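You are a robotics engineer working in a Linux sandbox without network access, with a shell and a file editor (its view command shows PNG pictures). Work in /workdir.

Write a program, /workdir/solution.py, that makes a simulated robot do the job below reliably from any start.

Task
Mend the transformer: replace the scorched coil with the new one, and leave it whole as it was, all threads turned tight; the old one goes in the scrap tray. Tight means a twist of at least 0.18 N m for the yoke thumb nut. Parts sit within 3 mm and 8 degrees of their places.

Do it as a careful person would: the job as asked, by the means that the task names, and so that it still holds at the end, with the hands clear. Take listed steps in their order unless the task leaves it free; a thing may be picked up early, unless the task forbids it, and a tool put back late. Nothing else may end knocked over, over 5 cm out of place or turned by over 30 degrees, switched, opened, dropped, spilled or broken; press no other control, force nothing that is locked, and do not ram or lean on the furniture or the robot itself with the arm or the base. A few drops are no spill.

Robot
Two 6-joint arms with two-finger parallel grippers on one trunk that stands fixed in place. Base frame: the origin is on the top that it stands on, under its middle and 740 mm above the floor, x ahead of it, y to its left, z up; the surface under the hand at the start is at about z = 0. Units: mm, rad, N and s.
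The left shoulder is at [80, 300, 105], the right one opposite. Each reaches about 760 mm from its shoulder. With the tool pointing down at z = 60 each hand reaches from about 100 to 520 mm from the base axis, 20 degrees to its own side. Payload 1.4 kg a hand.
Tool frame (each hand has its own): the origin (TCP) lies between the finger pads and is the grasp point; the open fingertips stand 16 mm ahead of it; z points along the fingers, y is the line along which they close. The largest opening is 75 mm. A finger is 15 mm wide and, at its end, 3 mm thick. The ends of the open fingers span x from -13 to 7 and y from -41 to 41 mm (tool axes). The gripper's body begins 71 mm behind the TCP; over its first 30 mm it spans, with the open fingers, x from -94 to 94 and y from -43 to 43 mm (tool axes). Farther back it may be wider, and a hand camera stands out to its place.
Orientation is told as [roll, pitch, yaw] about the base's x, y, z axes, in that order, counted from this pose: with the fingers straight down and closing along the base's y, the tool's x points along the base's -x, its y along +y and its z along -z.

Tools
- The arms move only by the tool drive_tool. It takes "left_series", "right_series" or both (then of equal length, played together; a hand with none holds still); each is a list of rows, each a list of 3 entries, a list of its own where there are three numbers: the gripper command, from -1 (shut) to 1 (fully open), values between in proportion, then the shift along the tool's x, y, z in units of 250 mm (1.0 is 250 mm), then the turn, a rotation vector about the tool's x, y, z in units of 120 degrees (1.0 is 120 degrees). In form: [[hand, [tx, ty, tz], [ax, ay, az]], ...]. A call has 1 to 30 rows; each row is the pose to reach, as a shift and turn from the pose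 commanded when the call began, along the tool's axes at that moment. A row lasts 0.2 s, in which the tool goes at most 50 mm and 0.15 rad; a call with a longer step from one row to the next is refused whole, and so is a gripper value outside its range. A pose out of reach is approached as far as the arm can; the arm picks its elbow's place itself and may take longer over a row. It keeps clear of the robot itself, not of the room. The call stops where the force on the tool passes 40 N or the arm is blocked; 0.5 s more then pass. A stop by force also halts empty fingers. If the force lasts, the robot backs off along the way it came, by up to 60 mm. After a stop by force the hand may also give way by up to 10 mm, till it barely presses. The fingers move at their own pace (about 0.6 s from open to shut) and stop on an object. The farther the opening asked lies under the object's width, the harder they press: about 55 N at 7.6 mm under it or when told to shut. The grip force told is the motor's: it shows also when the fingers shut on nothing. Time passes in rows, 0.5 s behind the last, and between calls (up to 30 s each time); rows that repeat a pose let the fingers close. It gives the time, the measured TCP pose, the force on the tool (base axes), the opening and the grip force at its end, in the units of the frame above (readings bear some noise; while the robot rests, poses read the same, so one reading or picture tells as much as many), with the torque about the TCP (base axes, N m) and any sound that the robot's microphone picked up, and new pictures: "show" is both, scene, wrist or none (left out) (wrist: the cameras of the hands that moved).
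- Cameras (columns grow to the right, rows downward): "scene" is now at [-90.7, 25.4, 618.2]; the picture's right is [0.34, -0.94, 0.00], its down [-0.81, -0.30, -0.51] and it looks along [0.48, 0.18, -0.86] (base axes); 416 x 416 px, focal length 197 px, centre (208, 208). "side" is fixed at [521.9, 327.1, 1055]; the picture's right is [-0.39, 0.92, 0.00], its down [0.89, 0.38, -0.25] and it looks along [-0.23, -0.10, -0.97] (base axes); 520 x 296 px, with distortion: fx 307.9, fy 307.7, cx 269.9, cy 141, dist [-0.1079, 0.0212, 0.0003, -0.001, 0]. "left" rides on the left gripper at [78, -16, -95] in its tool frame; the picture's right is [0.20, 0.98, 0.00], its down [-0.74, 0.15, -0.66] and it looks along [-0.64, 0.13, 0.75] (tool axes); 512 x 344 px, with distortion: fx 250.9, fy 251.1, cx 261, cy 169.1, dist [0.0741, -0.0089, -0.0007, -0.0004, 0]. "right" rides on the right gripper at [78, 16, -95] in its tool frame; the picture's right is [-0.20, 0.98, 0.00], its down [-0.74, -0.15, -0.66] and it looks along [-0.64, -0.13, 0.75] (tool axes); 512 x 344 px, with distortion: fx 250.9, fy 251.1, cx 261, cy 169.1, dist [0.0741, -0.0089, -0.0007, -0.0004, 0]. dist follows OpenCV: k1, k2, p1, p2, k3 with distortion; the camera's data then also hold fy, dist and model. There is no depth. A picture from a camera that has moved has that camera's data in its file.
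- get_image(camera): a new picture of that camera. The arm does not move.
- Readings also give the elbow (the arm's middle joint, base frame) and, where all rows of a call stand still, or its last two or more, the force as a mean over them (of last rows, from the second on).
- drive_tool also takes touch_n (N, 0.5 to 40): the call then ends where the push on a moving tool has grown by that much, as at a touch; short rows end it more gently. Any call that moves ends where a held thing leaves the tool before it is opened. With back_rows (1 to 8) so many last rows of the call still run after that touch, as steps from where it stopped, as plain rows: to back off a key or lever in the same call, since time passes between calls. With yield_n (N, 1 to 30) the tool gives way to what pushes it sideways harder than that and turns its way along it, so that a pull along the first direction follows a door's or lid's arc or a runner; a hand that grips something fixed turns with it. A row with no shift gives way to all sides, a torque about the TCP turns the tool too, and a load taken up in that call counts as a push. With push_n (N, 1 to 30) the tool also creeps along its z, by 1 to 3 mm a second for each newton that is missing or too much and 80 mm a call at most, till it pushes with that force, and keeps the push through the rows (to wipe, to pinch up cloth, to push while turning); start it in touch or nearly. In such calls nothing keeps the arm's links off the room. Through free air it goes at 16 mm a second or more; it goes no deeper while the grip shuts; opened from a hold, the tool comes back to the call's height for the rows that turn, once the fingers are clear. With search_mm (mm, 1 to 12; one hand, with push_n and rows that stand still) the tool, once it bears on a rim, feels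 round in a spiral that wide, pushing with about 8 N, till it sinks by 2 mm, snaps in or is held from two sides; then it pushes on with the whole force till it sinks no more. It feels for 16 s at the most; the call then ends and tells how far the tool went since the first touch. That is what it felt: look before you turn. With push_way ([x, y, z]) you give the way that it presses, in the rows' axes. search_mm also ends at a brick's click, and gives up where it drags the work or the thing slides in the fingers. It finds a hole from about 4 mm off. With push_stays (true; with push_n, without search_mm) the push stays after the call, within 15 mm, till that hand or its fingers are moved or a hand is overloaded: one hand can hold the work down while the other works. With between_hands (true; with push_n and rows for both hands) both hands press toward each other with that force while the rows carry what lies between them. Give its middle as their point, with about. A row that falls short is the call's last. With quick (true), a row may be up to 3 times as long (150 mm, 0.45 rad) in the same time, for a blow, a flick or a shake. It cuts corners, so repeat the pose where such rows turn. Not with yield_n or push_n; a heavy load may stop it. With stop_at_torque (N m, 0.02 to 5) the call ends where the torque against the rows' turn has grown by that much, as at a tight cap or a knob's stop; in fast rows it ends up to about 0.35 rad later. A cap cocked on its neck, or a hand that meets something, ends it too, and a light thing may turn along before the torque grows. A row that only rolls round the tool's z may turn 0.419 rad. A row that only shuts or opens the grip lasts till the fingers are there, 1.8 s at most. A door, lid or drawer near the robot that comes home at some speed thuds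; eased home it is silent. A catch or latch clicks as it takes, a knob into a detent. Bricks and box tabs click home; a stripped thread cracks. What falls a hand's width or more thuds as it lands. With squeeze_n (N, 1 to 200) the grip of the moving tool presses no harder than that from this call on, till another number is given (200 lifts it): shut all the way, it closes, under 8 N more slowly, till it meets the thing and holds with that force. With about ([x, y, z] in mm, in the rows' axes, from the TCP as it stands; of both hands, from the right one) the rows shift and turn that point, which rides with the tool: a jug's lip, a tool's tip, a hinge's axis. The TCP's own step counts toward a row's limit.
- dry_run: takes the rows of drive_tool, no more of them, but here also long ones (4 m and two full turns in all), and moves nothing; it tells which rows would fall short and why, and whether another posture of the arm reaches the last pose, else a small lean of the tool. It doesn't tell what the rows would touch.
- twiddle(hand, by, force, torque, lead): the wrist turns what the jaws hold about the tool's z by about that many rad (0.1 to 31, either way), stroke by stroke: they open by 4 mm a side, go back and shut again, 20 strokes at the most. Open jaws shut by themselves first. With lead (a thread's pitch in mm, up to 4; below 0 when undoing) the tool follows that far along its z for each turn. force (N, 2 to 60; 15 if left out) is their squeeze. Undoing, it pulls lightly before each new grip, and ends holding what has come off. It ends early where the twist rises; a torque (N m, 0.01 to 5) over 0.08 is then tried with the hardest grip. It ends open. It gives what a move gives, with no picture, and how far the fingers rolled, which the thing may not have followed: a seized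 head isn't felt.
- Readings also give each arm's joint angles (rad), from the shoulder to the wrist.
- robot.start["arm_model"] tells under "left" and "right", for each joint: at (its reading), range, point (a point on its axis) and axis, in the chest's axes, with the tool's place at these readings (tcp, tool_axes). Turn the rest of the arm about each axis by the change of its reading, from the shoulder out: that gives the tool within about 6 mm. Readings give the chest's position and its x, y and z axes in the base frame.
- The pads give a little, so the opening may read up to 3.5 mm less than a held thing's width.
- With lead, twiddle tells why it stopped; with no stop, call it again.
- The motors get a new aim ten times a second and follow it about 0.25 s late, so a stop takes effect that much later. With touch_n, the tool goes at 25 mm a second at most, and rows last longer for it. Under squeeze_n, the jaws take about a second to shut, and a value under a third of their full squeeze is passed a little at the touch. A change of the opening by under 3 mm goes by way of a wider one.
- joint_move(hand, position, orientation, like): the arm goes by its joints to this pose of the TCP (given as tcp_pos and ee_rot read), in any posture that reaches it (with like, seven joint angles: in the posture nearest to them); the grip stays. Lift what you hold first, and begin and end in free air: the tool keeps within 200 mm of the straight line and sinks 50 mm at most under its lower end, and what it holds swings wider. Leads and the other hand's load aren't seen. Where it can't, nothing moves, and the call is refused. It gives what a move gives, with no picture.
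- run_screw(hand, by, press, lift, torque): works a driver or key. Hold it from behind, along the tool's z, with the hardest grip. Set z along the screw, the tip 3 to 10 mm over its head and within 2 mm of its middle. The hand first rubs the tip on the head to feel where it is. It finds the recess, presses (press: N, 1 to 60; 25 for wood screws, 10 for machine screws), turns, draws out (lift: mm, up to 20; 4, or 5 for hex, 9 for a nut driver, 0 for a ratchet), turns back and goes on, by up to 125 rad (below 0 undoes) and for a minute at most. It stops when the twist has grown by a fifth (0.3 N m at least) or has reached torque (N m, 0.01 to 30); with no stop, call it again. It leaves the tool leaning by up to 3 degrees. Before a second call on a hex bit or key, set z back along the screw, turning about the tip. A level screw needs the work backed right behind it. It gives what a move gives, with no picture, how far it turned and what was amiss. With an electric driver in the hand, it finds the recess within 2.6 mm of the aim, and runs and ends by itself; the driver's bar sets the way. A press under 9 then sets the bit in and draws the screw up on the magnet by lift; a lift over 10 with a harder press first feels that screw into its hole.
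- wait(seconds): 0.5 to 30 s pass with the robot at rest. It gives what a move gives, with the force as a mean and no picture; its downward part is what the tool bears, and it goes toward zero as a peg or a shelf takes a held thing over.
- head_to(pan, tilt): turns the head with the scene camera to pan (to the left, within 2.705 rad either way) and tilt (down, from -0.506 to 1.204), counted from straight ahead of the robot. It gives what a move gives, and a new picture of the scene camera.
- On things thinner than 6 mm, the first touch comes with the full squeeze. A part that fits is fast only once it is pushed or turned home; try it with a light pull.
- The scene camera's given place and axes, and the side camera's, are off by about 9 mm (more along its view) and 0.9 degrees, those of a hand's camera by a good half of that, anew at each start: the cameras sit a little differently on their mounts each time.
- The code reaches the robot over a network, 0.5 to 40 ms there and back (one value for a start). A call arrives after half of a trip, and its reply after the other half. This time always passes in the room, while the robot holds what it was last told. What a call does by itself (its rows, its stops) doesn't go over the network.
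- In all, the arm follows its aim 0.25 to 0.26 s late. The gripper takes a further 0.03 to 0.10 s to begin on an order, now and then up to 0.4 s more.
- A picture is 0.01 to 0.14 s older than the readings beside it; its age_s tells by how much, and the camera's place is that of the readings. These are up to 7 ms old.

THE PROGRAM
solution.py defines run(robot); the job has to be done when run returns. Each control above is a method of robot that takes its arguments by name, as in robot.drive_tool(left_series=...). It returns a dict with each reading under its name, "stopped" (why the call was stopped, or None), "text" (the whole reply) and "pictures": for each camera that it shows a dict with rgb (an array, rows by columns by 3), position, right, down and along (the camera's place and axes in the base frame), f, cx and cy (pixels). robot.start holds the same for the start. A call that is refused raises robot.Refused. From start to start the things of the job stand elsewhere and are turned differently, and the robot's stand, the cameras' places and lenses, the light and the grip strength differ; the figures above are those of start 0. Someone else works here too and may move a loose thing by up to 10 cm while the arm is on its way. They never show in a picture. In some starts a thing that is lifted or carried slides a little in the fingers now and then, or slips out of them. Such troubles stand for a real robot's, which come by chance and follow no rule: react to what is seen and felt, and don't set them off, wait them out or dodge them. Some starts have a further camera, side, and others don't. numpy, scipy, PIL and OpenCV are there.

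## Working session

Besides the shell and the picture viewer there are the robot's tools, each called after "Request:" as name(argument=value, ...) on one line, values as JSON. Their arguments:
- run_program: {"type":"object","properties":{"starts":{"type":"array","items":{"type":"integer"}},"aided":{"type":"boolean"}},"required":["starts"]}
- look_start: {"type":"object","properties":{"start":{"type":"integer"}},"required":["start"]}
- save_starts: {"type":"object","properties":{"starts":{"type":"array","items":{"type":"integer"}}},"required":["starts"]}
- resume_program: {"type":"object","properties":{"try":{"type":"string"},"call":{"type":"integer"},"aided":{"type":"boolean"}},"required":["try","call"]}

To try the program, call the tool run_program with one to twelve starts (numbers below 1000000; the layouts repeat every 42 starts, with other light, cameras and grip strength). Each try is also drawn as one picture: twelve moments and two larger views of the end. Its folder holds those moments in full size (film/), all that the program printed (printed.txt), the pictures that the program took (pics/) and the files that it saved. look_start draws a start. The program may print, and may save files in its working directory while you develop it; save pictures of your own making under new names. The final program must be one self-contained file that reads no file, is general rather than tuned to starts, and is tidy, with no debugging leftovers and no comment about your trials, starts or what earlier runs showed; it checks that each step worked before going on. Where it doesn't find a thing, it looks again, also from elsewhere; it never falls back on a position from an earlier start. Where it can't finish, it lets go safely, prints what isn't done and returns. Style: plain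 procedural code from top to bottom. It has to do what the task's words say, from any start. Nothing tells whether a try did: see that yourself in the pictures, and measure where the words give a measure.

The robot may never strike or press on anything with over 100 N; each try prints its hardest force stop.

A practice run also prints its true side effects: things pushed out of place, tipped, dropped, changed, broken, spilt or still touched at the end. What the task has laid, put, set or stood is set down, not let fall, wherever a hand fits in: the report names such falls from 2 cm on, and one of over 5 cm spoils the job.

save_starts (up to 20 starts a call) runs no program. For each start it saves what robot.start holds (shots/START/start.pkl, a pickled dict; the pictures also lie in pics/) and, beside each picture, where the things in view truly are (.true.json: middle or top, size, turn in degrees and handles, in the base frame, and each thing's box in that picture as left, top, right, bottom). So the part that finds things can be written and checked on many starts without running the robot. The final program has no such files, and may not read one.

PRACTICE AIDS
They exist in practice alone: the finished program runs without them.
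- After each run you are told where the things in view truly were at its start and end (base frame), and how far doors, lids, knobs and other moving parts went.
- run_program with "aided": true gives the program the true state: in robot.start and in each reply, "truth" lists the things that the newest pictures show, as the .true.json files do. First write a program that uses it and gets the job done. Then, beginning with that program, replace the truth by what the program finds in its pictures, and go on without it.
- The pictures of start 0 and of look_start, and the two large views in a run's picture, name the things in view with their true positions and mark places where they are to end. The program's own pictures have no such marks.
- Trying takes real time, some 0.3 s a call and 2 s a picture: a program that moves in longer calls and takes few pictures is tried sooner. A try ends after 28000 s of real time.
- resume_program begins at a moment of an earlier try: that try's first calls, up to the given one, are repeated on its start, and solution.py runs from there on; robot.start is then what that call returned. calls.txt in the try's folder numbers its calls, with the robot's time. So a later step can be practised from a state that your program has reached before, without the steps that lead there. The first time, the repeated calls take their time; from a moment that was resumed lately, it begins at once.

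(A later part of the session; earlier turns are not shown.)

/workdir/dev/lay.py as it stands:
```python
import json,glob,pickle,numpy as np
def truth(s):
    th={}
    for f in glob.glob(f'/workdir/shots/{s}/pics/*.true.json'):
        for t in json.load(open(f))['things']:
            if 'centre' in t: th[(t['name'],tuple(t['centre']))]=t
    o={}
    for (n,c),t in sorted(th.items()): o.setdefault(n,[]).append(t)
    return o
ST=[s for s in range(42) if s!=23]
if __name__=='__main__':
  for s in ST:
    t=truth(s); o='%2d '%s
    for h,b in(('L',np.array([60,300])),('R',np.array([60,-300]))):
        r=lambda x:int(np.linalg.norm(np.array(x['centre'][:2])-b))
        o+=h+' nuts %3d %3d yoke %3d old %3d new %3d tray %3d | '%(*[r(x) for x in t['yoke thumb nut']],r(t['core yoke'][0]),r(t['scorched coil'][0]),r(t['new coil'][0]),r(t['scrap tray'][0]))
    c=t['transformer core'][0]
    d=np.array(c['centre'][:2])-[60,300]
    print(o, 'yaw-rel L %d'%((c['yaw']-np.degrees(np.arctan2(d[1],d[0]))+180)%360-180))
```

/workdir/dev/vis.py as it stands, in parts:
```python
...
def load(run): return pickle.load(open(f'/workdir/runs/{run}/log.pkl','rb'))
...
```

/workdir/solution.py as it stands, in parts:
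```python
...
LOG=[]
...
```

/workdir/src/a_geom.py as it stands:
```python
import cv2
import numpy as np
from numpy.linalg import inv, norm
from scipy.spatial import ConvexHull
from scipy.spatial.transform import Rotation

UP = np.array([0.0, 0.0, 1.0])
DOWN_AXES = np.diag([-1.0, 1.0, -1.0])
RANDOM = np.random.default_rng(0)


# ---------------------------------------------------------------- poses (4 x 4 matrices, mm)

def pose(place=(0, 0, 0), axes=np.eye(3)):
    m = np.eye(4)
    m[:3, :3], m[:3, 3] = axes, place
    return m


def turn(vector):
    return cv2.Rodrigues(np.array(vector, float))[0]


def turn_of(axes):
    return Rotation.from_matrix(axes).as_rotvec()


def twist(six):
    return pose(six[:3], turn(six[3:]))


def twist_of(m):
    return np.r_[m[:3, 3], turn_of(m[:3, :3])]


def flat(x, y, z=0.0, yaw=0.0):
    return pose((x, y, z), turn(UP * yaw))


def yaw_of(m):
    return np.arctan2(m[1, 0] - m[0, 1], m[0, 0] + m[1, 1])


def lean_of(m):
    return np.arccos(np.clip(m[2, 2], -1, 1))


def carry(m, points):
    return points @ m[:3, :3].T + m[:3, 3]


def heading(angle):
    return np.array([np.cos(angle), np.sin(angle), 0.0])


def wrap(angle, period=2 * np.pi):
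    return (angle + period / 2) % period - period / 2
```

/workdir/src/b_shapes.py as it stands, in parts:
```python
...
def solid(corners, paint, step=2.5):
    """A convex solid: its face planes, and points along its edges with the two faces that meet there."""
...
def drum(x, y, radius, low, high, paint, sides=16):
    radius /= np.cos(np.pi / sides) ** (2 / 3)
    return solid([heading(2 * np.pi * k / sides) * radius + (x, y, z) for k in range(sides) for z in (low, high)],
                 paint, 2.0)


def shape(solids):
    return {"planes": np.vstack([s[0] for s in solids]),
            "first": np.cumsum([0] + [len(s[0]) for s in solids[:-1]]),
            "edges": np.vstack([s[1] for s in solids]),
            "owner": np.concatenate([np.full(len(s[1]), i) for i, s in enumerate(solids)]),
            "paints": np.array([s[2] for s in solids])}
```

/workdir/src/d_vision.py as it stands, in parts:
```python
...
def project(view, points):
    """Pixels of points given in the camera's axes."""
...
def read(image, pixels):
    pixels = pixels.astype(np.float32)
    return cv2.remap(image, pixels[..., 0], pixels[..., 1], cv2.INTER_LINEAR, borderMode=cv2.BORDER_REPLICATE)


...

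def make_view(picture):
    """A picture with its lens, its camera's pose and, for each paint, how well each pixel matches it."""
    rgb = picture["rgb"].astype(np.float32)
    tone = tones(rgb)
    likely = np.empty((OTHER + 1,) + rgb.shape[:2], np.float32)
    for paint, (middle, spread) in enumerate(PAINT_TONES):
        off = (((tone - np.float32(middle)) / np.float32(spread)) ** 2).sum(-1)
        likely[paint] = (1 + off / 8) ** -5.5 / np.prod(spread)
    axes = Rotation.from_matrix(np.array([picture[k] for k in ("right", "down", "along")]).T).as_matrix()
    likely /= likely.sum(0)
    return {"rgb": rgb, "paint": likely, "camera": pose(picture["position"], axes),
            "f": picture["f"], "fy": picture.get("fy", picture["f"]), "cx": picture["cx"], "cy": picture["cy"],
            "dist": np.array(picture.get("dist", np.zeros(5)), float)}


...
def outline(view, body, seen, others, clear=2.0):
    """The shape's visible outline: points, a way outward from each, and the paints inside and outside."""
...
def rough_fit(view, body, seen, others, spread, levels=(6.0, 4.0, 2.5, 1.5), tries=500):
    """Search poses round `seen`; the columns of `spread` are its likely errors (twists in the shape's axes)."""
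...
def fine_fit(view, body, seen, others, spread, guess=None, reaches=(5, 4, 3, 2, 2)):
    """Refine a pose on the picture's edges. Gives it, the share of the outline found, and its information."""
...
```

View /workdir/dev/m.png

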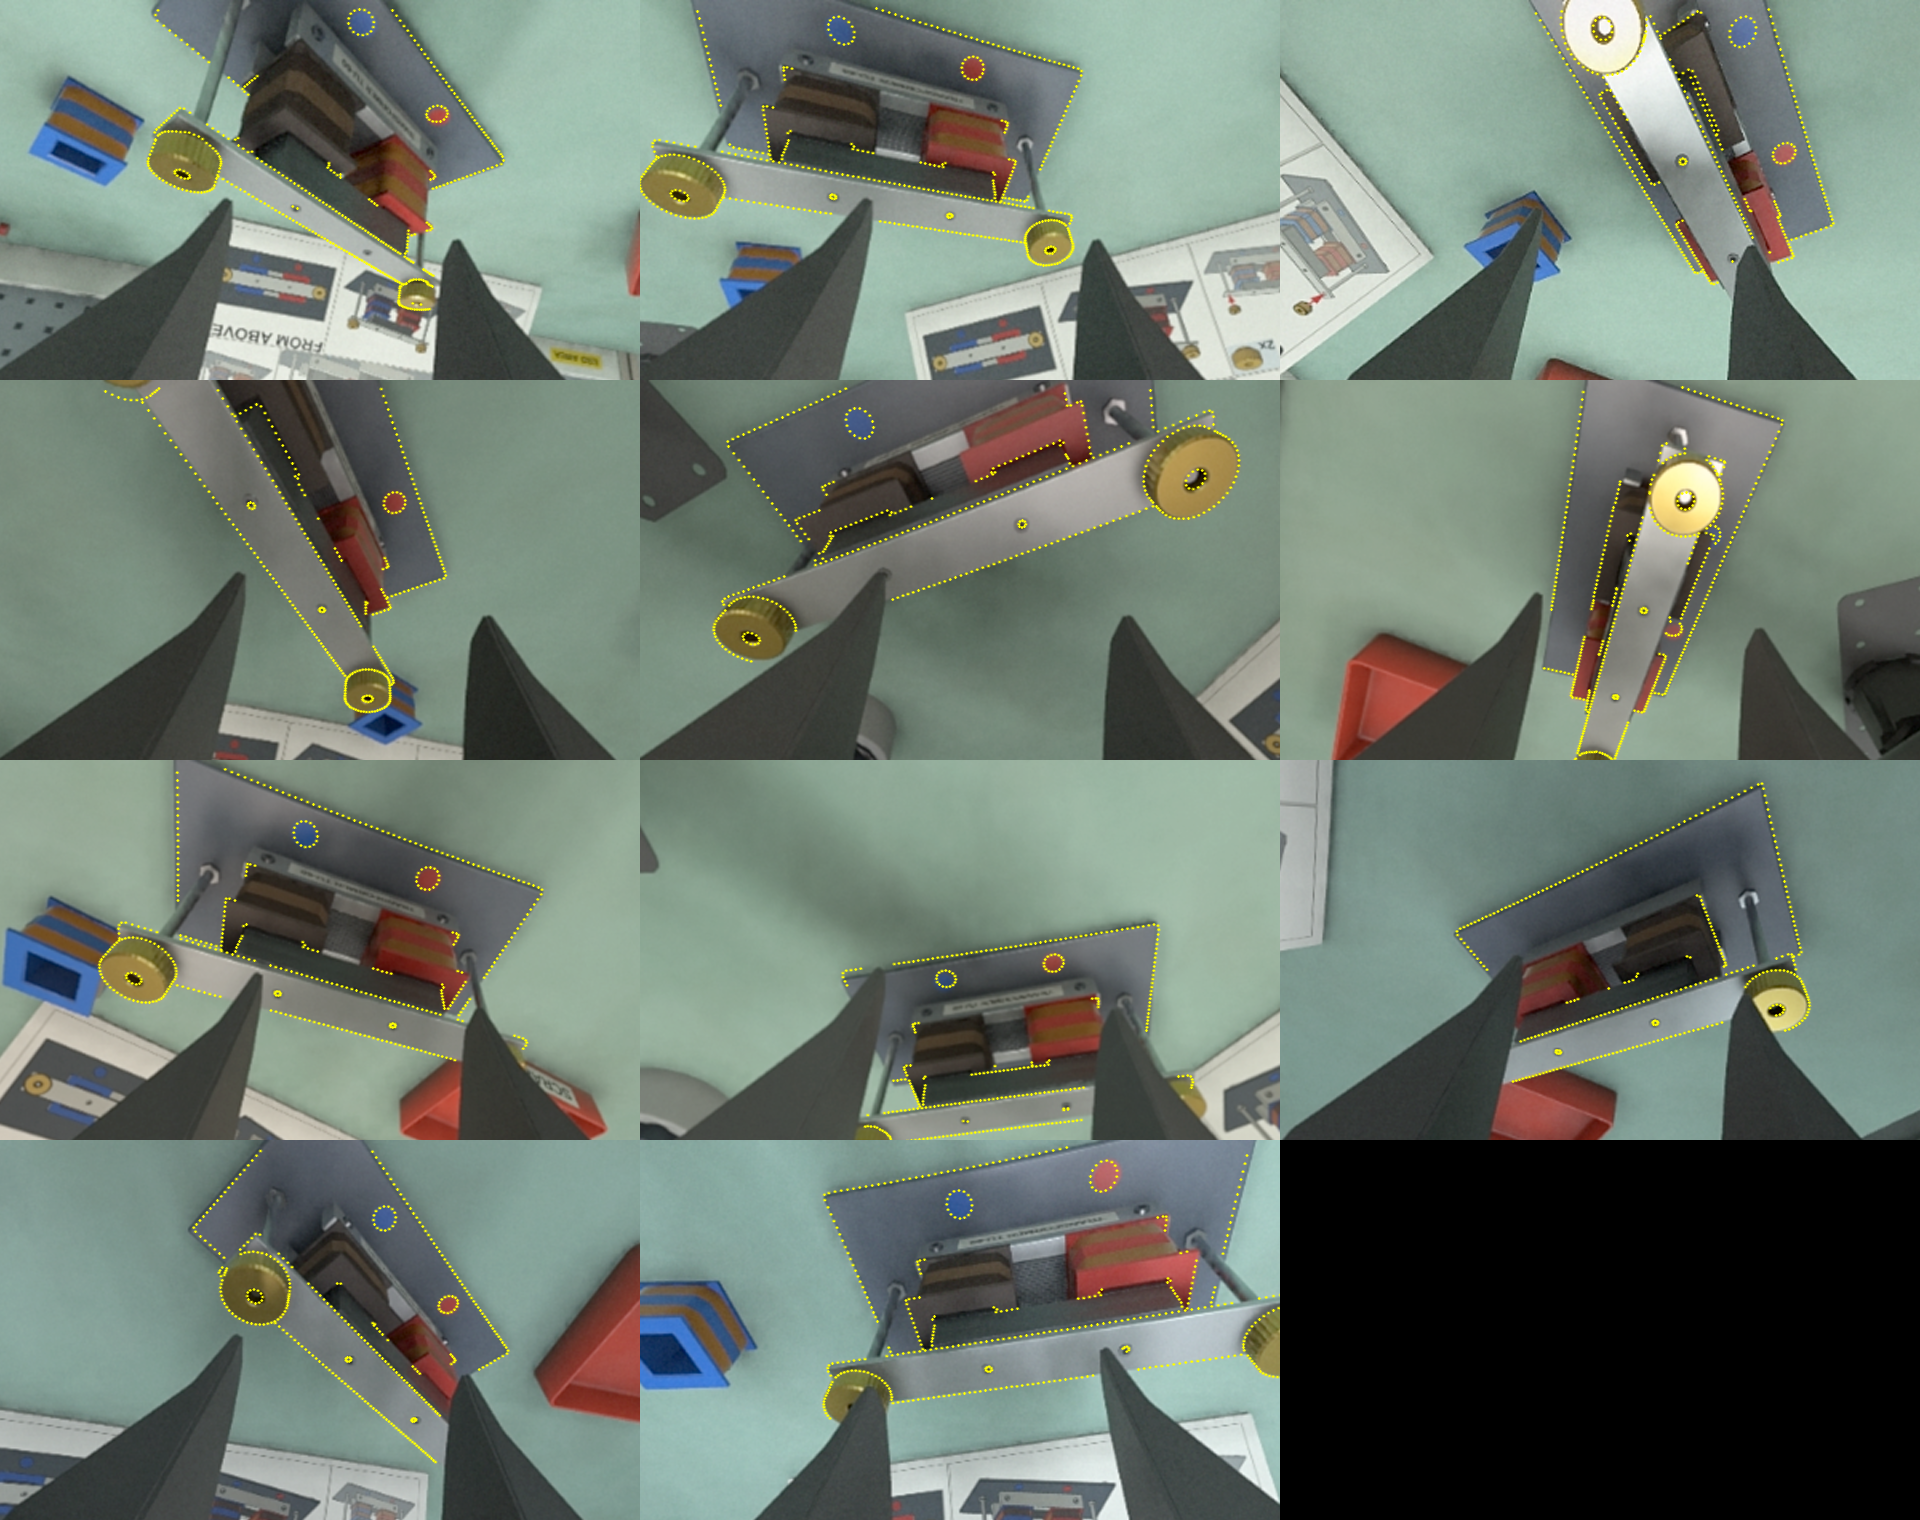

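View /workdir/start0/pics/000_side.png

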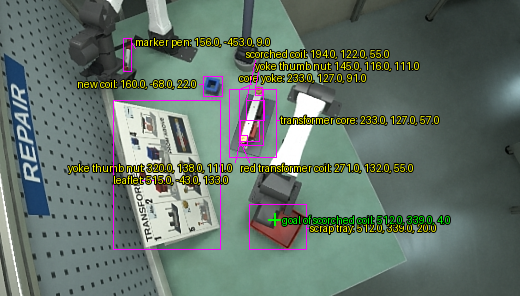

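```bash
cd /workdir && python3 dev/lay.py; cat dev/t7.py; cat dev/t8.py; cat shots/0/pics/*side*.true.json | head -c 3500; ls runs/007_start1
```

```text
 0 L nuts 202 306 yoke 244 old 222 new 381 tray 453 | R nuts 424 509 yoke 460 old 442 new 252 tray 782 |  yaw-rel L -128
 1 L nuts 232 218 yoke 207 old 214 new 365 tray 542 | R nuts 449 625 yoke 537 old 498 new 564 tray 827 |  yaw-rel L -84
 2 L nuts 157 289 yoke 216 old 187 new 431 tray 421 | R nuts 460 498 yoke 471 old 464 new 532 tray 818 |  yaw-rel L -140
 3 L nuts 266 234 yoke 234 old 244 new 387 tray 406 | R nuts 379 550 yoke 464 old 427 new 281 tray 650 |  yaw-rel L -79
 4 L nuts 415 272 yoke 340 old 373 new 338 tray 385 | R nuts 266 427 yoke 344 old 309 new 573 tray 792 |  yaw-rel L -34
 5 L nuts 155 327 yoke 241 old 279 new 586 tray 163 | R nuts 491 361 yoke 422 old 393 new 280 tray 690 |  yaw-rel L -11
 6 L nuts 185 359 yoke 272 old 233 new 517 tray 411 | R nuts 572 562 yoke 560 old 564 new 231 tray 742 |  yaw-rel L 171
 7 L nuts 265 374 yoke 311 old 288 new 527 tray 482 | R nuts 407 519 yoke 458 old 434 new 294 tray 805 |  yaw-rel L -129
 8 L nuts 191 309 yoke 241 old 270 new 376 tray 434 | R nuts 709 658 yoke 678 old 668 new 487 tray 945 |  yaw-rel L -45
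 9 L nuts 287 369 yoke 319 old 302 new 356 tray 372 | R nuts 394 532 yoke 460 old 430 new 261 tray 691 |  yaw-rel L -118
10 L nuts 229 377 yoke 299 old 266 new 293 tray 436 | R nuts 521 638 yoke 576 old 551 new 335 tray 806 |  yaw-rel L -148
11 L nuts 539 687 yoke 611 old 644 new 892 tray 362 | R nuts 275 410 yoke 338 old 369 new 532 tray 295 |  yaw-rel L 32
12 L nuts 219 287 yoke 239 old 226 new 335 tray 181 | R nuts 385 459 yoke 415 old 400 new 536 tray 714 |  yaw-rel L -114
13 L nuts 176 348 yoke 261 old 223 new 259 tray 462 | R nuts 533 567 yoke 543 old 537 new 390 tray 797 |  yaw-rel L -169
14 L nuts 390 448 yoke 411 old 399 new 440 tray 230 | R nuts 472 647 yoke 560 old 520 new 287 tray 524 |  yaw-rel L -110
15 L nuts 399 320 yoke 351 old 370 new 251 tray 363 | R nuts 459 604 yoke 529 old 497 new 443 tray 767 |  yaw-rel L -63
16 L nuts 256 284 yoke 256 old 253 new 404 tray 485 | R nuts 368 505 yoke 433 old 403 new 201 tray 824 |  yaw-rel L -99
17 L nuts 636 478 yoke 555 old 591 new 768 tray 220 | R nuts 179 256 yoke 203 old 187 new 226 tray 474 |  yaw-rel L -25
18 L nuts 163 250 yoke 191 old 174 new 281 tray 432 | R nuts 566 741 yoke 653 old 615 new 482 tray 938 |  yaw-rel L -121
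19 L nuts 232 408 yoke 321 old 359 new 579 tray 209 | R nuts 501 491 yoke 488 old 488 new 209 tray 670 |  yaw-rel L 0
20 L nuts 398 366 yoke 372 old 381 new 225 tray 394 | R nuts 326 502 yoke 414 old 376 new 386 tray 655 |  yaw-rel L -79
21 L nuts 304 210 yoke 246 old 270 new 415 tray 321 | R nuts 423 584 yoke 502 old 467 new 191 tray 724 |  yaw-rel L -56
22 L nuts 190 242 yoke 199 old 215 new 292 tray 314 | R nuts 685 534 yoke 608 old 575 new 443 tray 893 |  yaw-rel L -70
24 L nuts 242 383 yoke 307 old 277 new 280 tray 410 | R nuts 493 612 yoke 548 old 523 new 340 tray 788 |  yaw-rel L -144
25 L nuts 218 324 yoke 262 old 239 new 430 tray 393 | R nuts 405 478 yoke 434 old 419 new 190 tray 740 |  yaw-rel L -128
26 L nuts 233 330 yoke 272 old 252 new 377 tray 497 | R nuts 465 608 yoke 534 old 502 new 299 tray 738 |  yaw-rel L -124
27 L nuts 257 232 yoke 229 old 238 new 365 tray 397 | R nuts 419 594 yoke 506 old 467 new 247 tray 776 |  yaw-rel L -81
28 L nuts 199 350 yoke 270 old 237 new 255 tray 501 | R nuts 513 613 yoke 558 old 537 new 372 tray 818 |  yaw-rel L -150
29 L nuts 166 339 yoke 251 old 290 new 544 tray 301 | R nuts 538 479 yoke 503 old 491 new 303 tray 808 |  yaw-rel L -9
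30 L nuts 240 279 yoke 246 old 239 new 400 tray 397 | R nuts 395 538 yoke 464 old 432 new 288 tray 706 |  yaw-rel L -103
31 L nuts 263 357 yoke 301 old 324 new 298 tray 536 | R nuts 630 500 yoke 562 old 535 new 413 tray 746 |  yaw-rel L -56
32 L nuts 339 310 yoke 313 old 323 new 413 tray 392 | R nuts 346 521 yoke 434 old 395 new 225 tray 685 |  yaw-rel L -80
33 L nuts 239 228 yoke 217 old 223 new 358 tray 398 | R nuts 385 543 yoke 462 old 427 new 356 tray 752 |  yaw-rel L -86
34 L nuts 245 243 yoke 228 old 231 new 382 tray 389 | R nuts 361 492 yoke 423 old 394 new 304 tray 779 |  yaw-rel L -89
35 L nuts 273 246 yoke 245 old 254 new 402 tray 523 | R nuts 441 616 yoke 529 old 490 new 335 tray 792 |  yaw-rel L -80
36 L nuts 252 300 yoke 264 old 255 new 506 tray 431 | R nuts 426 586 yoke 504 old 469 new 285 tray 795 |  yaw-rel L -106
37 L nuts 247 224 yoke 219 old 227 new 365 tray 476 | R nuts 498 668 yoke 582 old 545 new 509 tray 819 |  yaw-rel L -81
38 L nuts 262 361 yoke 303 old 282 new 477 tray 483 | R nuts 472 625 yoke 547 old 514 new 221 tray 826 |  yaw-rel L -125
39 L nuts 198 326 yoke 255 old 227 new 409 tray 409 | R nuts 496 619 yoke 554 old 527 new 503 tray 776 |  yaw-rel L -138
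40 L nuts 300 288 yoke 280 old 286 new 292 tray 361 | R nuts 517 685 yoke 600 old 563 new 407 tray 845 |  yaw-rel L -85
41 L nuts 198 155 yoke 155 old 170 new 272 tray 424 | R nuts 406 563 yoke 483 old 449 new 438 tray 756 |  yaw-rel L -73
from vis import *
G=pickle.load(open('dev/G.pkl','rb'))
for g in G: g['v']=make_view(g['pic']); g['v']['paint']=g['v']['paint'].astype(np.float16); g['oth']=[(fingers(g['gap'],1.5),g['m'])]
keys=['plate_z','strap_y','strap_lo','bar_x','bar_y','nut_lo','dot_x','dot_y','dot_r','screw_x','bore','nut_r','nut_bore','plate_x','plate_y','coil','strap_x']
for it in range(4):
    B=whole();bs=[]
    for k in keys: D[k]+=0.3;bs.append(whole());D[k]-=0.3
    H=np.zeros((len(keys),)*2);b=np.zeros(len(keys));Q=[]
    for g in G[it%2::2]:
        v=g['v'];g['seen'],q,_=fine_fit(v,B,g['seen'],g['oth'],g['S'],g['g'],(3,2));Q.append(q)
        reach=4 if it<2 else 2
        P,o,m,Jp=measure_edges(v,B,g['seen'],g['oth'],reach); Js=dshape(v,B,bs,0.3,g['seen'],g['oth']); W=m/(1+(o/(0.4*reach))**2)**2
        Hpp=Jp.T*W@Jp+np.eye(6)*1e-3;Hsp=Js.T*W@Jp
        H+=Js.T*W@Js-Hsp@inv(Hpp)@Hsp.T;b+=Js.T*W@o-Hsp@inv(Hpp)@(Jp.T*W@o)
    d=np.linalg.solve(H+np.eye(len(b)),b)
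    for k,x in zip(keys,d): D[k]+=x
    print(it,np.mean(Q),{k:round(float(D[k]),2) for k in keys},flush=True)
T={}
B=whole()
for g in G:
    v=g['v'];g['seen'],q,_=fine_fit(v,B,g['seen'],g['oth'],g['S'],g['g'],(3,2,2))
    t=tones(v['rgb'])
    for body,seen,oth in((B,g['seen'],g['oth']),(fingers(g['gap']),g['m'],[])):
        px,n,i,o=out2d(v,body,seen,oth,4.0)
        if not len(px): continue
        for pp,c in((px-2.7*n,i),(px+2.7*n,o)):
            val=read(t,pp[None])[0]
            for k in set(c):
                if body is B or k==FINGER: T.setdefault(k,[]).append(val[c==k])
    del g['v'],g['oth']
for k in sorted(T):
    a=np.vstack(T[k]);p=np.percentile(a,[16,50,84],axis=0);print(k,len(a),p[1],(p[2]-p[0])/2,np.percentile(a[:,0],[2,98]))
pickle.dump(G,open('dev/G.pkl','wb'))
from vis import *
from kin import Arm,J
from scipy.optimize import least_squares
G=pickle.load(open('dev/G.pkl','rb'))
for run in RUNS:
    gs=[g for g in G if g['run']==run]; h=gs[0]['h']
    A=Arm(pickle.load(open('shots/%s/start.pkl'%run.split('start')[1],'rb')),h)
    print(run)
    for g in gs:
        Ht=g['W']@inv(g['seen'])@g['m']; g['Ht']=Ht
        e=np.r_[Ht[:3,3]-g['H'][:3,3],turn_of(Ht[:3,:3]@g['H'][:3,:3].T)]
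        _,_,Jm,_=A.fk(g['q'][J],True)
        if run in RUNS[:3]: print('  ',(e*[1,1,1,57.3,57.3,57.3]).round(1),'dq',(np.linalg.solve(Jm,e)*1000).round(0),g['q'][J])
{"time_s": 0.0, "things": [{"name": "transformer core", "centre": [233.0, 127.0, 57.0], "size": [220.0, 110.0, 114.0], "yaw": -173.0, "tilt": 0, "foot_top_z": [0.0, 114.0], "box": [229, 89, 276, 157]}, {"name": "red transformer coil", "centre": [271.0, 132.0, 55.0], "size": [50.0, 50.0, 44.0], "yaw": -173.0, "tilt": 0, "foot_top_z": [33.0, 77.0], "box": [240, 120, 259, 141]}, {"name": "new coil", "centre": [160.0, -68.0, 22.0], "size": [50.0, 50.0, 44.0], "yaw": 10.0, "tilt": 0, "foot_top_z": [0.0, 44.0], "box": [203, 76, 222, 96]}, {"name": "core yoke", "centre": [233.0, 127.0, 91.0], "size": [200.0, 28.0, 24.0], "yaw": -173.0, "tilt": 0, "foot_top_z": [79.0, 103.0], "box": [239, 89, 263, 145]}, {"name": "yoke thumb nut", "centre": [320.0, 138.0, 111.0], "size": [26.0, 26.0, 16.0], "yaw": -173.0, "tilt": 0, "foot_top_z": [103.0, 119.0], "box": [239, 135, 247, 144]}, {"name": "yoke thumb nut", "centre": [145.0, 116.0, 111.0], "size": [26.0, 26.0, 16.0], "yaw": -173.0, "tilt": 0, "foot_top_z": [103.0, 119.0], "box": [255, 87, 262, 95]}, {"name": "scorched coil", "centre": [194.0, 122.0, 55.0], "size": [50.0, 50.0, 44.0], "yaw": -173.0, "tilt": 0, "foot_top_z": [33.0, 77.0], "box": [246, 100, 264, 120]}, {"name": "scrap tray", "top": [512.0, 339.0, 4.0], "size": [140.0, 110.0], "yaw": -98.0}, {"name": "scrap tray", "centre": [512.0, 339.0, 20.0], "size": [150.0, 120.0, 40.0], "yaw": -98.0, "tilt": 0, "foot_top_z": [0.0, 40.0], "box": [249, 204, 306, 249]}, {"name": "marker pen", "centre": [156.0, -453.0, 9.0], "size": [135.0, 20.0, 18.0], "yaw": -155.0, "tilt": 0, "foot_top_z": [0.0, 18.0], "box": [123, 38, 131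, 71]}, {"name": "leaflet", "centre": [515.0, -43.0, 133.0], "size": [420.0, 193.0, 265.0], "yaw": -138.0, "tilt": 0, "foot_top_z": [0.0, 265.0], "box": [113, 100, 220, 249]}]}calls.txt
film
film.png
log.pkl
pics
printed.txt
solution.py
```

```bash
cd /workdir && mkdir -p old && cp -r src old/src1 && python3 - <<'E'
import re
s=open('src/a_geom.py').read()
s=s.replace('''def flat(''','''def adjoint(m):
    """Changes twists from the axes of the pose `m` to the axes in which `m` is given."""
    return np.block([[m[:3, :3], np.cross(m[:3, 3], m[:3, :3].T).T], [np.zeros((3, 3)), m[:3, :3]]])


def flat(''').replace('import cv2\n','from functools import lru_cache\n\nimport cv2\n')
open('src/a_geom.py','w').write(s)
E
cat > src/c_parts.py <<'E'
# Each paint's brightness, redness and blueness relative to the bench: middle and spread.
PAINT_TONES = [((-0.05, 0.0, 0.0), (0.25, 0.035, 0.03)),
               ((-0.56, 0.14, 0.19), (0.27, 0.05, 0.06)),
               ((-0.45, 0.36, -0.6), (0.4, 0.1, 0.17)),
               ((-0.8, 1.15, 0.04), (0.35, 0.25, 0.1)),
               ((-0.65, -0.28, 0.72), (0.35, 0.2, 0.17)),
               ((-1.22, 0.31, 0.04), (0.35, 0.07, 0.06)),
               ((-0.85, 0.7, -0.4), (0.35, 0.17, 0.2)),
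               ((-1.0, 0.13, 0.06), (0.3, 0.08, 0.05)),
               ((-0.12, 0.19, 0.09), (0.35, 0.045, 0.04)),
               ((-1.17, 0.13, 0.04), (0.25, 0.055, 0.04)),
               ((-1.85, 0.3, -0.1), (0.5, 0.2, 0.35)),
               ((-0.5, 0.3, 0.1), (0.9, 0.6, 0.6))]

# The transformer's own axes: x along its plate toward the scorched coil, z up from the bench.
STUD_X, STUD_TOP, LEG_X, LEG_TOP, COIL_SEAT, STRAP_TOP = 88.0, 114.0, 39.0, 79.0, 33.0, 103.0
COIL_HEIGHT, NUT_HEIGHT, YOKE_HEIGHT = 44.0, 16.0, 24.0

# A finger from its tip back: z, its near and far x, its inner and outer y beyond half the opening.
FINGER_RINGS = [(13.8, 6.7, -3.8, -0.15, 2.45), (4, 7.4, -12.8, -0.2, 3.8), (-13.3, 7.3, -27.4, 0.4, 6.9),
                (-32, 8, -44, 1.5, 13.9), (-50.5, 8, -52, 1.5, 23.5), (-62, 8, -52, 2.5, 24.5)]


def coil_solids(x, low, paint):
    top = low + COIL_HEIGHT
    winding = [(x + i * a, j * b, z) for a, b in ((23, 17), (17, 23)) for i in (-1, 1) for j in (-1, 1)
               for z in (low + 2, top - 2)]
    return [box(x, 0, 25, 25, low, low + 2, paint), box(x, 0, 25, 25, top - 2, top, paint),
            solid(winding, OTHER, 30), box(x, 0, 15.5, 15.5, top, top + 0.1, HOLE)]


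def nut_solids(x, low):
    top = low + NUT_HEIGHT
    return [drum(x, 0, 13, low + 5.5, top, BRASS, 24), drum(x, 0, 7, low, low + 5.5, BRASS, 8),
            drum(x, 0, 3.3, top, top + 0.1, HOLE, 12)]


def yoke_solids(low):
    top = low + YOKE_HEIGHT
    return ([box(0, 0, 100, 12, top - 0.4, top, STEEL), box(0, 0, 100, 12, top - 4, top - 0.4, OTHER, 30),
             box(0, 0, 53.2, 14, low, top - 4, IRON)] + [drum(x, 0, 1.4, top, top + 0.1, HOLE, 8) for x in (-30, 30)])


@lru_cache
def transformer(coil=BROWN, yoke=True, nuts=(-1, 1)):
    """The transformer with the coil of that paint (or None), with or without its yoke, and with these nuts."""
    solids = [box(0, 0, 110, 55, 0, 8.5, PLATE, 3.5), box(0, 0, 58, 25, 8.5, COIL_SEAT, OTHER, 30)]
    for side, paint in ((-1, RED), (1, BLUE)):
        solids += [drum(side * LEG_X, -40, 7, 8.5, 8.6, paint), drum(side * STUD_X, 0, 3, 8.5, STUD_TOP, OTHER, 8),
                   box(side * LEG_X, 0, 14, 14, COIL_SEAT, LEG_TOP, IRON)]
    solids += coil_solids(-LEG_X, COIL_SEAT, RED)
    if coil is not None:
        solids += coil_solids(LEG_X, COIL_SEAT, coil)
    if yoke:
        solids += yoke_solids(LEG_TOP)
    for side in nuts:
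        solids += nut_solids(side * STUD_X, STRAP_TOP)
    return shape(solids)


@lru_cache
def fingers(gap, grow=0.0):
    """The gripper in its tool frame; grown, it serves as a mask."""
    solids = []
    for side in (-1, 1):
        rings = [[(x, side * (gap / 2 + y), z + grow) for x in (near + grow, far - grow)
                  for y in (inner - grow, outer + grow)] for z, near, far, inner, outer in FINGER_RINGS]
        solids += [solid(rings[k] + rings[k + 1], OTHER if grow or k > 2 else FINGER, 1.5) for k in range(5)]
    return shape(solids + [box(-13, gap / 2 - 8, 17 + grow, 33 + grow, -75, -61 + grow, OTHER, 30),
                           box(-13, 0, 14, 50, -90, -68 + grow, OTHER, 30)])


NUT = shape(nut_solids(0, 0))
YOKE = shape(yoke_solids(0))
NEW_COIL = shape(coil_solids(0, 0, BLUE))
OLD_COIL = shape(coil_solids(0, 0, BROWN))


E
cat > src/e_arm.py <<'E'


# ---------------------------------------------------------------- the arms

JOINTS = [0, 1, 3, 4, 5, 6]
STICK = np.array([5, 9, 11, 7, 4, 7]) / 1000  # how far each joint trails its command, rad


def make_arm(robot, name):
    """An arm's model and state. "pose" is where the tool truly is, "aim" its command in the robot's own terms."""
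    start = robot.start
    model, chest = start["arm_model"][name], np.array(start["chest position"])
    axes = np.array(model["axis"])[JOINTS]
    arm = {"robot": robot, "name": name, "at": np.array(model["at"])[JOINTS], "range": np.array(model["range"])[JOINTS],
           "points": np.array(model["point"])[JOINTS] + chest, "axes": axes / norm(axes, axis=1)[:, None],
           "tool": pose(model["tcp"] + chest, Rotation.from_matrix(np.array(model["tool_axes"]).T).as_matrix()),
           "offset": np.zeros(6), "sag": np.zeros(6), "grip": 1.0, "held": None}
    arm["joints"] = arm["at"]
    take_reading(arm, start)
    arm["aim"] = arm["read"]
    arm["mount"] = inv(arm["read"]) @ camera_pose(start["pictures"][name])
    arm["base"] = arm["points"][0] * (1, 1, 0)
    return arm


def forward(arm, joints):
    """The tool's pose at these joint angles, and how it moves with each of them."""
    m, points, axes = np.eye(4), [], []
    for point, axis, angle in zip(arm["points"], arm["axes"], joints - arm["at"]):
        points.append(carry(m, point))
        axes.append(m[:3, :3] @ axis)
        spin = turn(axis * angle)
        m = m @ pose(point - spin @ point, spin)
    m = m @ arm["tool"]
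    return m, np.c_[np.cross(axes, m[:3, 3] - points), axes].T


def solve(arm, target, joints, margin=0.0):
    """The joint angles near `joints` that give this pose, or None where it lies out of reach."""
    for _ in range(25):
        m, slope = forward(arm, joints)
        miss = np.r_[target[:3, 3] - m[:3, 3], 200 * cv2.Rodrigues(target[:3, :3] @ m[:3, :3].T)[0][:, 0]]
        if norm(miss) < 0.02:
            inside = np.all((joints > arm["range"][:, 0] + margin) & (joints < arm["range"][:, 1] - margin))
            return joints if inside else None
        slope[3:] *= 200
        step = np.linalg.solve(slope.T @ slope + 10 * np.eye(6), slope.T @ miss)
        joints = joints + step * min(1, 0.5 / np.abs(step).max())
    return None


def take_reading(arm, reply):
    name = arm["name"]
    arm["read"] = pose(reply[name + "_tcp_pos"],
                       Rotation.from_euler("xyz", reply[name + "_ee_rot"]).as_matrix() @ DOWN_AXES)
    arm["joints"] = np.array(reply[name + "_joint angles"])[JOINTS]
    finer = solve(arm, arm["read"], arm["joints"], -1)
    if finer is not None:
        arm["joints"] = finer
    arm["pose"] = forward(arm, arm["joints"] + arm["offset"])[0]
    arm["gap"], arm["force"] = reply[name + "_finger_gap"], np.array(reply[name + "_contact_force"])
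    arm["stopped"] = reply.get("stopped")
    if "commanded pose is now" in reply["text"]:
        arm["aim"] = arm["read"]


def drive(arm, aims, **options):
    """Play a row for each of these commanded poses."""
    steps = [twist_of(inv(arm["aim"]) @ aim) for aim in aims]
    rows = [[arm["grip"], (step[:3] / 250).tolist(), (step[3:] / (2 * np.pi / 3)).tolist()] for step in steps]
    reply = arm["robot"].drive_tool(**{arm["name"] + "_series": rows}, **options)
    arm["aim"] = aims[-1]
    take_reading(arm, reply)
    return reply


def between(one, other, share):
    step = twist_of(inv(one) @ other)
    return one @ twist(step * share)


def slide(arm, aim, step=20.0, spin=0.1, rest=1, **options):
    """Carry the command straight to a new pose."""
    way = twist_of(inv(arm["aim"]) @ aim)
    count = int(np.clip(np.ceil(max(norm(way[:3]) / step, norm(way[3:]) / spin)), 1, 30 - rest))
    return drive(arm, [arm["aim"] @ twist(way * (k + 1) / count) for k in range(count)] + [aim] * rest, **options)


def move(arm, target, step=20.0, **options):
    """Go straight to a true pose, leading each joint by as much as it is going to trail."""
    goal = solve(arm, target, arm["joints"] + arm["offset"]) - arm["offset"]
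    way = goal - arm["joints"]
    lead = STICK * np.clip(way / 0.002, -1, 1)
    reply = slide(arm, forward(arm, goal + arm["sag"] + lead)[0], step, **options)
    return reply
E
cat > src/f_look.py <<'E'


# ---------------------------------------------------------------- finding things with a hand's camera

def look(arm):
    """A new picture from the hand's camera, with the fingers and what they hold marked as in the way."""
    reply = arm["robot"].get_image(camera=arm["name"])
    take_reading(arm, reply)
    view = make_view(reply["pictures"][arm["name"]])
    view["camera"], view["hand"] = arm["pose"] @ arm["mount"], arm["pose"]
    view["others"] = [(fingers(round(arm["gap"]), 1.5), inv(arm["mount"]))]
    return view


def locate(view, body, guess, own, hand=(2, 2, 2, 0.01, 0.01, 0.01), others=(), rough=True):
    """Fit a shape near `guess`, given the likely errors of its own pose and of the hand's."""
    spread = np.c_[np.diag(own), adjoint(inv(guess) @ view["hand"] @ pose((-20, 0, -50))) * hand]
    spread = np.linalg.cholesky(spread @ spread.T + 1e-10 * np.eye(6))
    back = inv(view["camera"])
    others = view["others"] + [(other, back @ place) for other, place in others]
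    seen = rough_fit(view, body, back @ guess, others, spread) if rough else back @ guess
    seen, found, information = fine_fit(view, body, seen, others, spread, back @ guess)
    return view["camera"] @ seen, found, information


def calibrate_camera(arm):
    """Find how the camera sits on its mount, from the outline of the open fingers."""
    view = look(arm)
    body, guess = fingers(round(arm["gap"], 1)), inv(arm["mount"])
    spread = adjoint(arm["mount"]) * (3, 3, 6, 0.005, 0.005, 0.005)
    seen, found, _ = fine_fit(view, body, rough_fit(view, body, guess, [], spread), [], spread, guess)
    if found > 0.7:
        arm["mount"] = inv(seen)
    return found


def calibrate_joints(arm, sightings, core):
    """Fit the joints' reading errors, and the transformer's place, to where the hand saw it from."""
    def misses(x):
        place = core @ flat(x[6], x[7], 0, x[8])
        rows = [x[:6] / (0.01, 0.015, 0.015, 0.02, 0.025, 0.035)]
        for joints, in_hand in sightings:
            miss = twist_of(forward(arm, joints + x[:6])[0] @ in_hand @ pose((0, 0, 110)))
            miss = twist_of(inv(place @ pose((0, 0, 110))) @ twist(miss))
            rows.append(miss / (1.5, 1.5, 1.5, 0.007, 0.007, 0.007))
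        return np.concatenate(rows)
    x = least_squares(misses, np.zeros(9), x_scale=[0.01] * 6 + [3, 3, 0.01], loss="soft_l1").x
    arm["offset"] = x[:6]
    arm["pose"] = forward(arm, arm["joints"] + arm["offset"])[0]
    return core @ flat(x[6], x[7], 0, x[8])
E
python3 - <<'E'
s=open('/workdir/src/a_geom.py').read()
s=s.replace('from scipy.spatial import ConvexHull','from scipy.optimize import least_squares\nfrom scipy.spatial import ConvexHull')
open('/workdir/src/a_geom.py','w').write(s)
s=open('/workdir/src/d_vision.py').read()
s=s.replace('''def make_view(''','''def camera_pose(picture):
    axes = np.array([picture[k] for k in ("right", "down", "along")]).T
    return pose(picture["position"], Rotation.from_matrix(axes).as_matrix())


def make_view(''').replace('''    axes = Rotation.from_matrix(np.array([picture[k] for k in ("right", "down", "along")]).T).as_matrix()
''','').replace('pose(picture["position"], axes),','camera_pose(picture),')
open('/workdir/src/d_vision.py','w').write(s)
E
cat > dev/wrap.py <<'E'


# ---- dev only
import pickle, time, traceback
np.set_printoptions(precision=2, suppress=True, linewidth=220)
LOGF = open('log.txt', 'w'); LOG = []; NCALL = [0]; LAST = [None]
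def log(*a): print(*a, file=LOGF, flush=True)
class Spy:
    def __init__(s, robot): s.r = robot; s.start = robot.start; s.Refused = robot.Refused; LAST[0] = robot.start
    def __getattr__(s, name):
        def call(**kw):
            try: r = getattr(s.r, name)(**kw)
            except s.Refused as e:
                log('REFUSED', name, e); raise
            NCALL[0] += 1; LAST[0] = r
            h = kw.get('hand') or kw.get('camera') or ('left' if 'left_series' in kw else 'right')
            if h not in ('left', 'right'): h = 'left'
            opts = {k: v for k, v in kw.items() if not k.endswith('series')}
            n = len(kw.get(h + '_series', []))
            extra = [l for l in r['text'].split('\n') if l and not l.startswith(('left_', 'right_', 'chest', 'head', 'clock', 'left joints', 'right joints', 'stops so'))]
            if name != 'get_image':
                log('#%d' % NCALL[0], name, h, n, opts, 't', r.get('clock'), 'p', r.get(h + '_tcp_pos'), r.get(h + '_ee_rot'), 'F', r.get(h + '_contact_force'), 'T', r.get(h + '_torque'), 'gap', r.get(h + '_finger_gap'), r.get(h + '_grasp_force'), extra)
            else: log('#%d' % NCALL[0], 'image', kw['camera'], 't', r.get('clock'))
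            LOG.append(dict(n=NCALL[0], name=name, kw=kw, r=r))
            return r
        return call
def truth(name, r=None):
    return [t for t in (r or LAST[0]).get('truth', []) if t['name'] == name and 'centre' in t]
def true_flat(name, r=None, k=0):
    t = truth(name, r)[k]
    return flat(*t['centre'][:2], t['foot_top_z'][0], np.radians(t['yaw']))
def show(m): return '(%.1f %.1f %.1f | yaw %.1f lean %.1f)' % (*m[:3, 3], np.degrees(yaw_of(m)), np.degrees(lean_of(m)))
def six(v): return '[%.1f %.1f %.1f | %.1f %.1f %.1f]' % (*v[:3], *np.degrees(v[3:]))
def overlay(view, items, name, k=2):
    im = cv2.resize((255 * (view['rgb'][:, :, ::-1] / 255.) ** 0.7).astype(np.uint8), None, fx=k, fy=k, interpolation=cv2.INTER_CUBIC)
    back = inv(view['camera'])
    for (body, place), col in zip(items, [(0, 255, 255), (255, 0, 255), (255, 255, 0), (0, 255, 0)]):
        others = view.get('others', []) + [(b, back @ p) for b, p in items if b is not body]
        uv = (project(view, carry(back @ place, outline(view, body, back @ place, others)[0])) + .5) * k - .5
        for u in uv: cv2.circle(im, (int(round(u[0] * 4)), int(round(u[1] * 4))), 3, col, -1, cv2.LINE_AA, 2)
    cv2.imwrite('o_%03d_%s.jpg' % (NCALL[0], name), im)
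def run(robot):
    try: main(Spy(robot))
    except Exception: log(traceback.format_exc()); print(traceback.format_exc()[-900:])
    pickle.dump(LOG, open('log.pkl', 'wb'))
E
cat > dev/x1.py <<'E'
def azim(arm, p): return np.arctan2(*(p - arm['base'])[1::-1])
def hand_at(arm, p, yaw, tilt=0.0):
    p = np.array(p, float)
    return pose(p, turn(heading(azim(arm, p) - np.pi / 2) * tilt) @ turn(UP * yaw) @ DOWN_AXES)
def prepare(robot):
    core = true_flat('transformer core')
    arm = make_arm(robot, 'left' if core[1, 3] > 0 else 'right')
    a0 = azim(arm, arm['pose'][:3, 3])
    move(arm, hand_at(arm, arm['base'] + heading(a0) * 300 + UP * 200, a0, 0.25))
    move(arm, hand_at(arm, arm['base'] + heading(a0) * 220 + UP * 185, a0, 0.1))
    log('fingers', calibrate_camera(arm))
    az = azim(arm, core[:3, 3]); S = []
    for k, yaw in enumerate((0, 0.9, -0.9)):
        for tilt in np.arange(0, 0.6, 0.05):
            T = hand_at(arm, core[:3, 3] - 45 * heading(az + yaw) + UP * 175, az + yaw, tilt)
            if solve(arm, T, arm['joints'], 0.1) is not None: break
        move(arm, T, 35, rest=2)
        v = look(arm)
        c, found, _ = locate(v, transformer(), core, (3, 3, 0, 0, 0, 0.02), (4, 4, 4, .03, .03, .03))
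        S.append((arm['joints'], inv(arm['pose']) @ c))
        log('core', show(c), found)
        core = calibrate_joints(arm, S, core)
        log('calib', show(core), arm['offset'] * 1000)
    return arm, core
def err(arm, T): return twist_of(inv(arm['pose']) @ T)
def main(robot):
    arm, core = prepare(robot)
    side = 1
    p = carry(core, np.array([side * STUD_X, 0, 150])); az = azim(arm, p)
    move(arm, hand_at(arm, p, az), rest=2)
    for z in (150, 135, 135, 121, 121):
        v = look(arm)
        core, found, _ = locate(v, transformer(), core, (1, 1, 0, 0, 0, 0.005))
        overlay(v, [(transformer(), core)], 'core')
        T = core @ pose((side * STUD_X, 0, z), turn(UP * (az - yaw_of(core))) @ DOWN_AXES)
        log('core', show(core), round(found, 2), 'err', six(err(arm, T)))
        move(arm, T, 8, rest=2)
        log('  after', six(err(arm, T)), 'lag', (solve(arm, arm['aim'], arm['joints']) - arm['joints']) * 1000)
    for k in range(8):
        r = robot.twiddle(hand=arm['name'], by=-6.3, force=20, lead=-1.0)
        take_reading(arm, r)
        v = look(arm)
        c, found, _ = locate(v, transformer(nuts=(-side,)), core, (1, 1, 0, 0, 0, 0.005))
        n, f2, _ = locate(v, NUT, c @ pose((side * STUD_X, 0, STRAP_TOP + k)), (.5, .5, 3, 0.005, .005, 0), (0,) * 6)
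        overlay(v, [(transformer(nuts=(-side,)), c), (NUT, n)], 'core')
        log('core', show(c), round(found, 2), 'nut', show(inv(c) @ n), round(f2, 2), 'hand', six(twist_of(inv(c) @ arm['pose'] @ pose(axes=DOWN_AXES))), truth('yoke thumb nut'))
        if arm['gap'] < 28: break
E
cat > mk.sh <<'E'
#!/bin/bash
cd /workdir; cat src/[a-f]_*.py dev/wrap.py "$@" > solution.py; python3 -c "import ast;ast.parse(open('solution.py').read())"
E
chmod +x mk.sh; ./mk.sh dev/x1.py
```

```text
(no output)
```

Request:
run_program(starts=[0], aided=true)

```text
start 0: the program ran to its end; ended at 3 s after 3 calls; force stops 0; side effects: none; picture: runs/008_start0/film.png
truly, at the start (base frame, mm): transformer core middle [233.0, 127.0, 57.0], turned -173.0 degrees; red transformer coil middle [271.0, 132.0, 55.0], turned -173.0 degrees; new coil middle [160.0, -68.0, 22.0], turned 10.0 degrees; core yoke middle [233.0, 127.0, 91.0], turned -173.0 degrees; yoke thumb nut middle [320.0, 138.0, 111.0], turned -173.0 degrees; yoke thumb nut middle [145.0, 116.0, 111.0], turned -173.0 degrees; scorched coil middle [194.0, 122.0, 55.0], turned -173.0 degrees; scrap tray top [512.0, 339.0, 4.0], turned -98.0 degrees; scrap tray middle [512.0, 339.0, 20.0], turned -98.0 degrees; marker pen middle [156.0, -453.0, 9.0], turned -155.0 degrees; leaflet middle [515.0, -43.0, 133.0], turned -138.0 degrees
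truly, at the end (base frame, mm): transformer core middle [233.0, 127.0, 57.0], turned -173.0 degrees; red transformer coil middle [271.0, 132.0, 55.0], turned -173.0 degrees; new coil middle [160.0, -68.0, 22.0], turned 10.0 degrees; core yoke middle [233.0, 127.0, 91.0], turned -173.0 degrees; yoke thumb nut middle [320.0, 138.0, 111.0], turned -173.0 degrees; yoke thumb nut middle [145.0, 116.0, 111.0], turned -173.0 degrees; scorched coil middle [194.0, 122.0, 55.0], turned -173.0 degrees; scrap tray top [512.0, 339.0, 4.0], turned -98.0 degrees; marker pen middle [156.0, -453.0, 9.0], turned -155.0 degrees; scrap tray middle [512.0, 339.0, 20.0], turned -98.0 degrees; leaflet middle [515.0, -43.0, 133.0], turned -138.0 degrees
Traceback (most recent call last):
  File "solution.py", line 552, in run
    try: main(Spy(robot))
         ~~~~^^^^^^^^^^^^
  File "solution.py", line 581, in main
    arm, core = prepare(robot)
                ~~~~~~~^^^^^^^
  File "solution.py", line 565, in prepare
    log('fingers', calibrate_camera(arm))
                   ~~~~~~~~~~~~~~~~^^^^^
  File "solution.py", line 487, in calibrate_camera
    view = look(arm)
  File "solution.py", line 467, in look
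    take_reading(arm, reply)
    ~~~~~~~~~~~~^^^^^^^^^^^^
  File "solution.py", line 418, in take_reading
    arm["read"] = pose(reply[name + "_tcp_pos"],
                       ~~~~~^^^^^^^^^^^^^^^^^^^
KeyError: 'left_tcp_pos'
```

```bash
cd /workdir && python3 - <<'E'
s=open('src/f_look.py').read()
s=s.replace('''    reply = arm["robot"].get_image(camera=arm["name"])
    take_reading(arm, reply)
''','''    reply = drive(arm, [arm["aim"]], show="wrist")
''')
open('src/f_look.py','w').write(s)
s=open('src/e_arm.py').read()
s=s.replace('''    reply = arm["robot"].drive_tool(''','''    options.setdefault("show", "none")
    reply = arm["robot"].drive_tool(''')
open('src/e_arm.py','w').write(s)
E
./mk.sh dev/x1.py; python3 -c "
import pickle
L=pickle.load(open('runs/008_start0/log.pkl','rb'))
print(L[-1]['r'].keys(), L[-1]['r']['text'], L[0]['r']['text'], L[0]['r']['pictures'].keys())"
```

```text
dict_keys(['stopped', 'text', 'taken', 'truth', 'pictures']) taken clock: 1.7
left_tcp_pos: [359.8, 295.8, 196.7]
left_ee_rot: [0.005, -0.248, -0.017]
left_contact_force: [1.5, 1.0, 0.4]
left_torque: [-0.03, -0.04, 0.01]
left_finger_gap: 74.9
left_grasp_force: 0.0
left_joint angles: [0.017, 0.084, 0.0, 1.436, 1.374, 1.576, 0.0]
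left_elbow: [101.8, 298.9, 368.0]
right_tcp_pos: [309.0, -296.6, 181.9]
right_ee_rot: [0.009, -0.506, -0.003]
right_contact_force: [-0.6, -0.7, 0.3]
right_torque: [0.01, -0.05, -0.01]
right_finger_gap: 74.9
right_grasp_force: 0.0
right_joint angles: [0.01, -0.363, 0.0, 1.927, 1.07, 1.569, 0.012]
right_elbow: [-14.0, -301.0, 352.0]
left joints allow a turn about the tool's z of: [2.094, -2.094]
chest position: [-0.0, 0.0, 104.8]
chest axes: [[1.0, 0.0, 0.0], [0.0, 1.0, 0.0], [0.0, 0.0, 1.0]]
head pan, tilt: [0.353, 1.037] dict_keys([])
```

Request:
run_program(starts=[0], aided=true)

```text
start 0: the program ran to its end; ended at 161 s after 36 calls; force stops 0; side effects: none; picture: runs/009_start0/film.png
truly, at the start (base frame, mm): transformer core middle [233.0, 127.0, 57.0], turned -173.0 degrees; red transformer coil middle [271.0, 132.0, 55.0], turned -173.0 degrees; new coil middle [160.0, -68.0, 22.0], turned 10.0 degrees; core yoke middle [233.0, 127.0, 91.0], turned -173.0 degrees; yoke thumb nut middle [320.0, 138.0, 111.0], turned -173.0 degrees; yoke thumb nut middle [145.0, 116.0, 111.0], turned -173.0 degrees; scorched coil middle [194.0, 122.0, 55.0], turned -173.0 degrees; scrap tray top [512.0, 339.0, 4.0], turned -98.0 degrees; scrap tray middle [512.0, 339.0, 20.0], turned -98.0 degrees; marker pen middle [156.0, -453.0, 9.0], turned -155.0 degrees; leaflet middle [515.0, -43.0, 133.0], turned -138.0 degrees
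truly, at the end (base frame, mm): transformer core middle [233.0, 127.0, 57.0], turned -173.0 degrees; red transformer coil middle [271.0, 132.0, 55.0], turned -173.0 degrees; new coil middle [160.0, -68.0, 22.0], turned 10.0 degrees; core yoke middle [233.0, 128.0, 91.0], turned -173.0 degrees; yoke thumb nut middle [320.0, 138.0, 111.0], turned -173.0 degrees; yoke thumb nut middle [145.0, 116.0, 111.0], turned -97.0 degrees; scorched coil middle [194.0, 122.0, 55.0], turned -173.0 degrees; scrap tray top [512.0, 339.0, 4.0], turned -98.0 degrees; marker pen middle [156.0, -453.0, 9.0], turned -155.0 degrees; leaflet middle [515.0, -43.0, 133.0], turned -138.0 degrees
```

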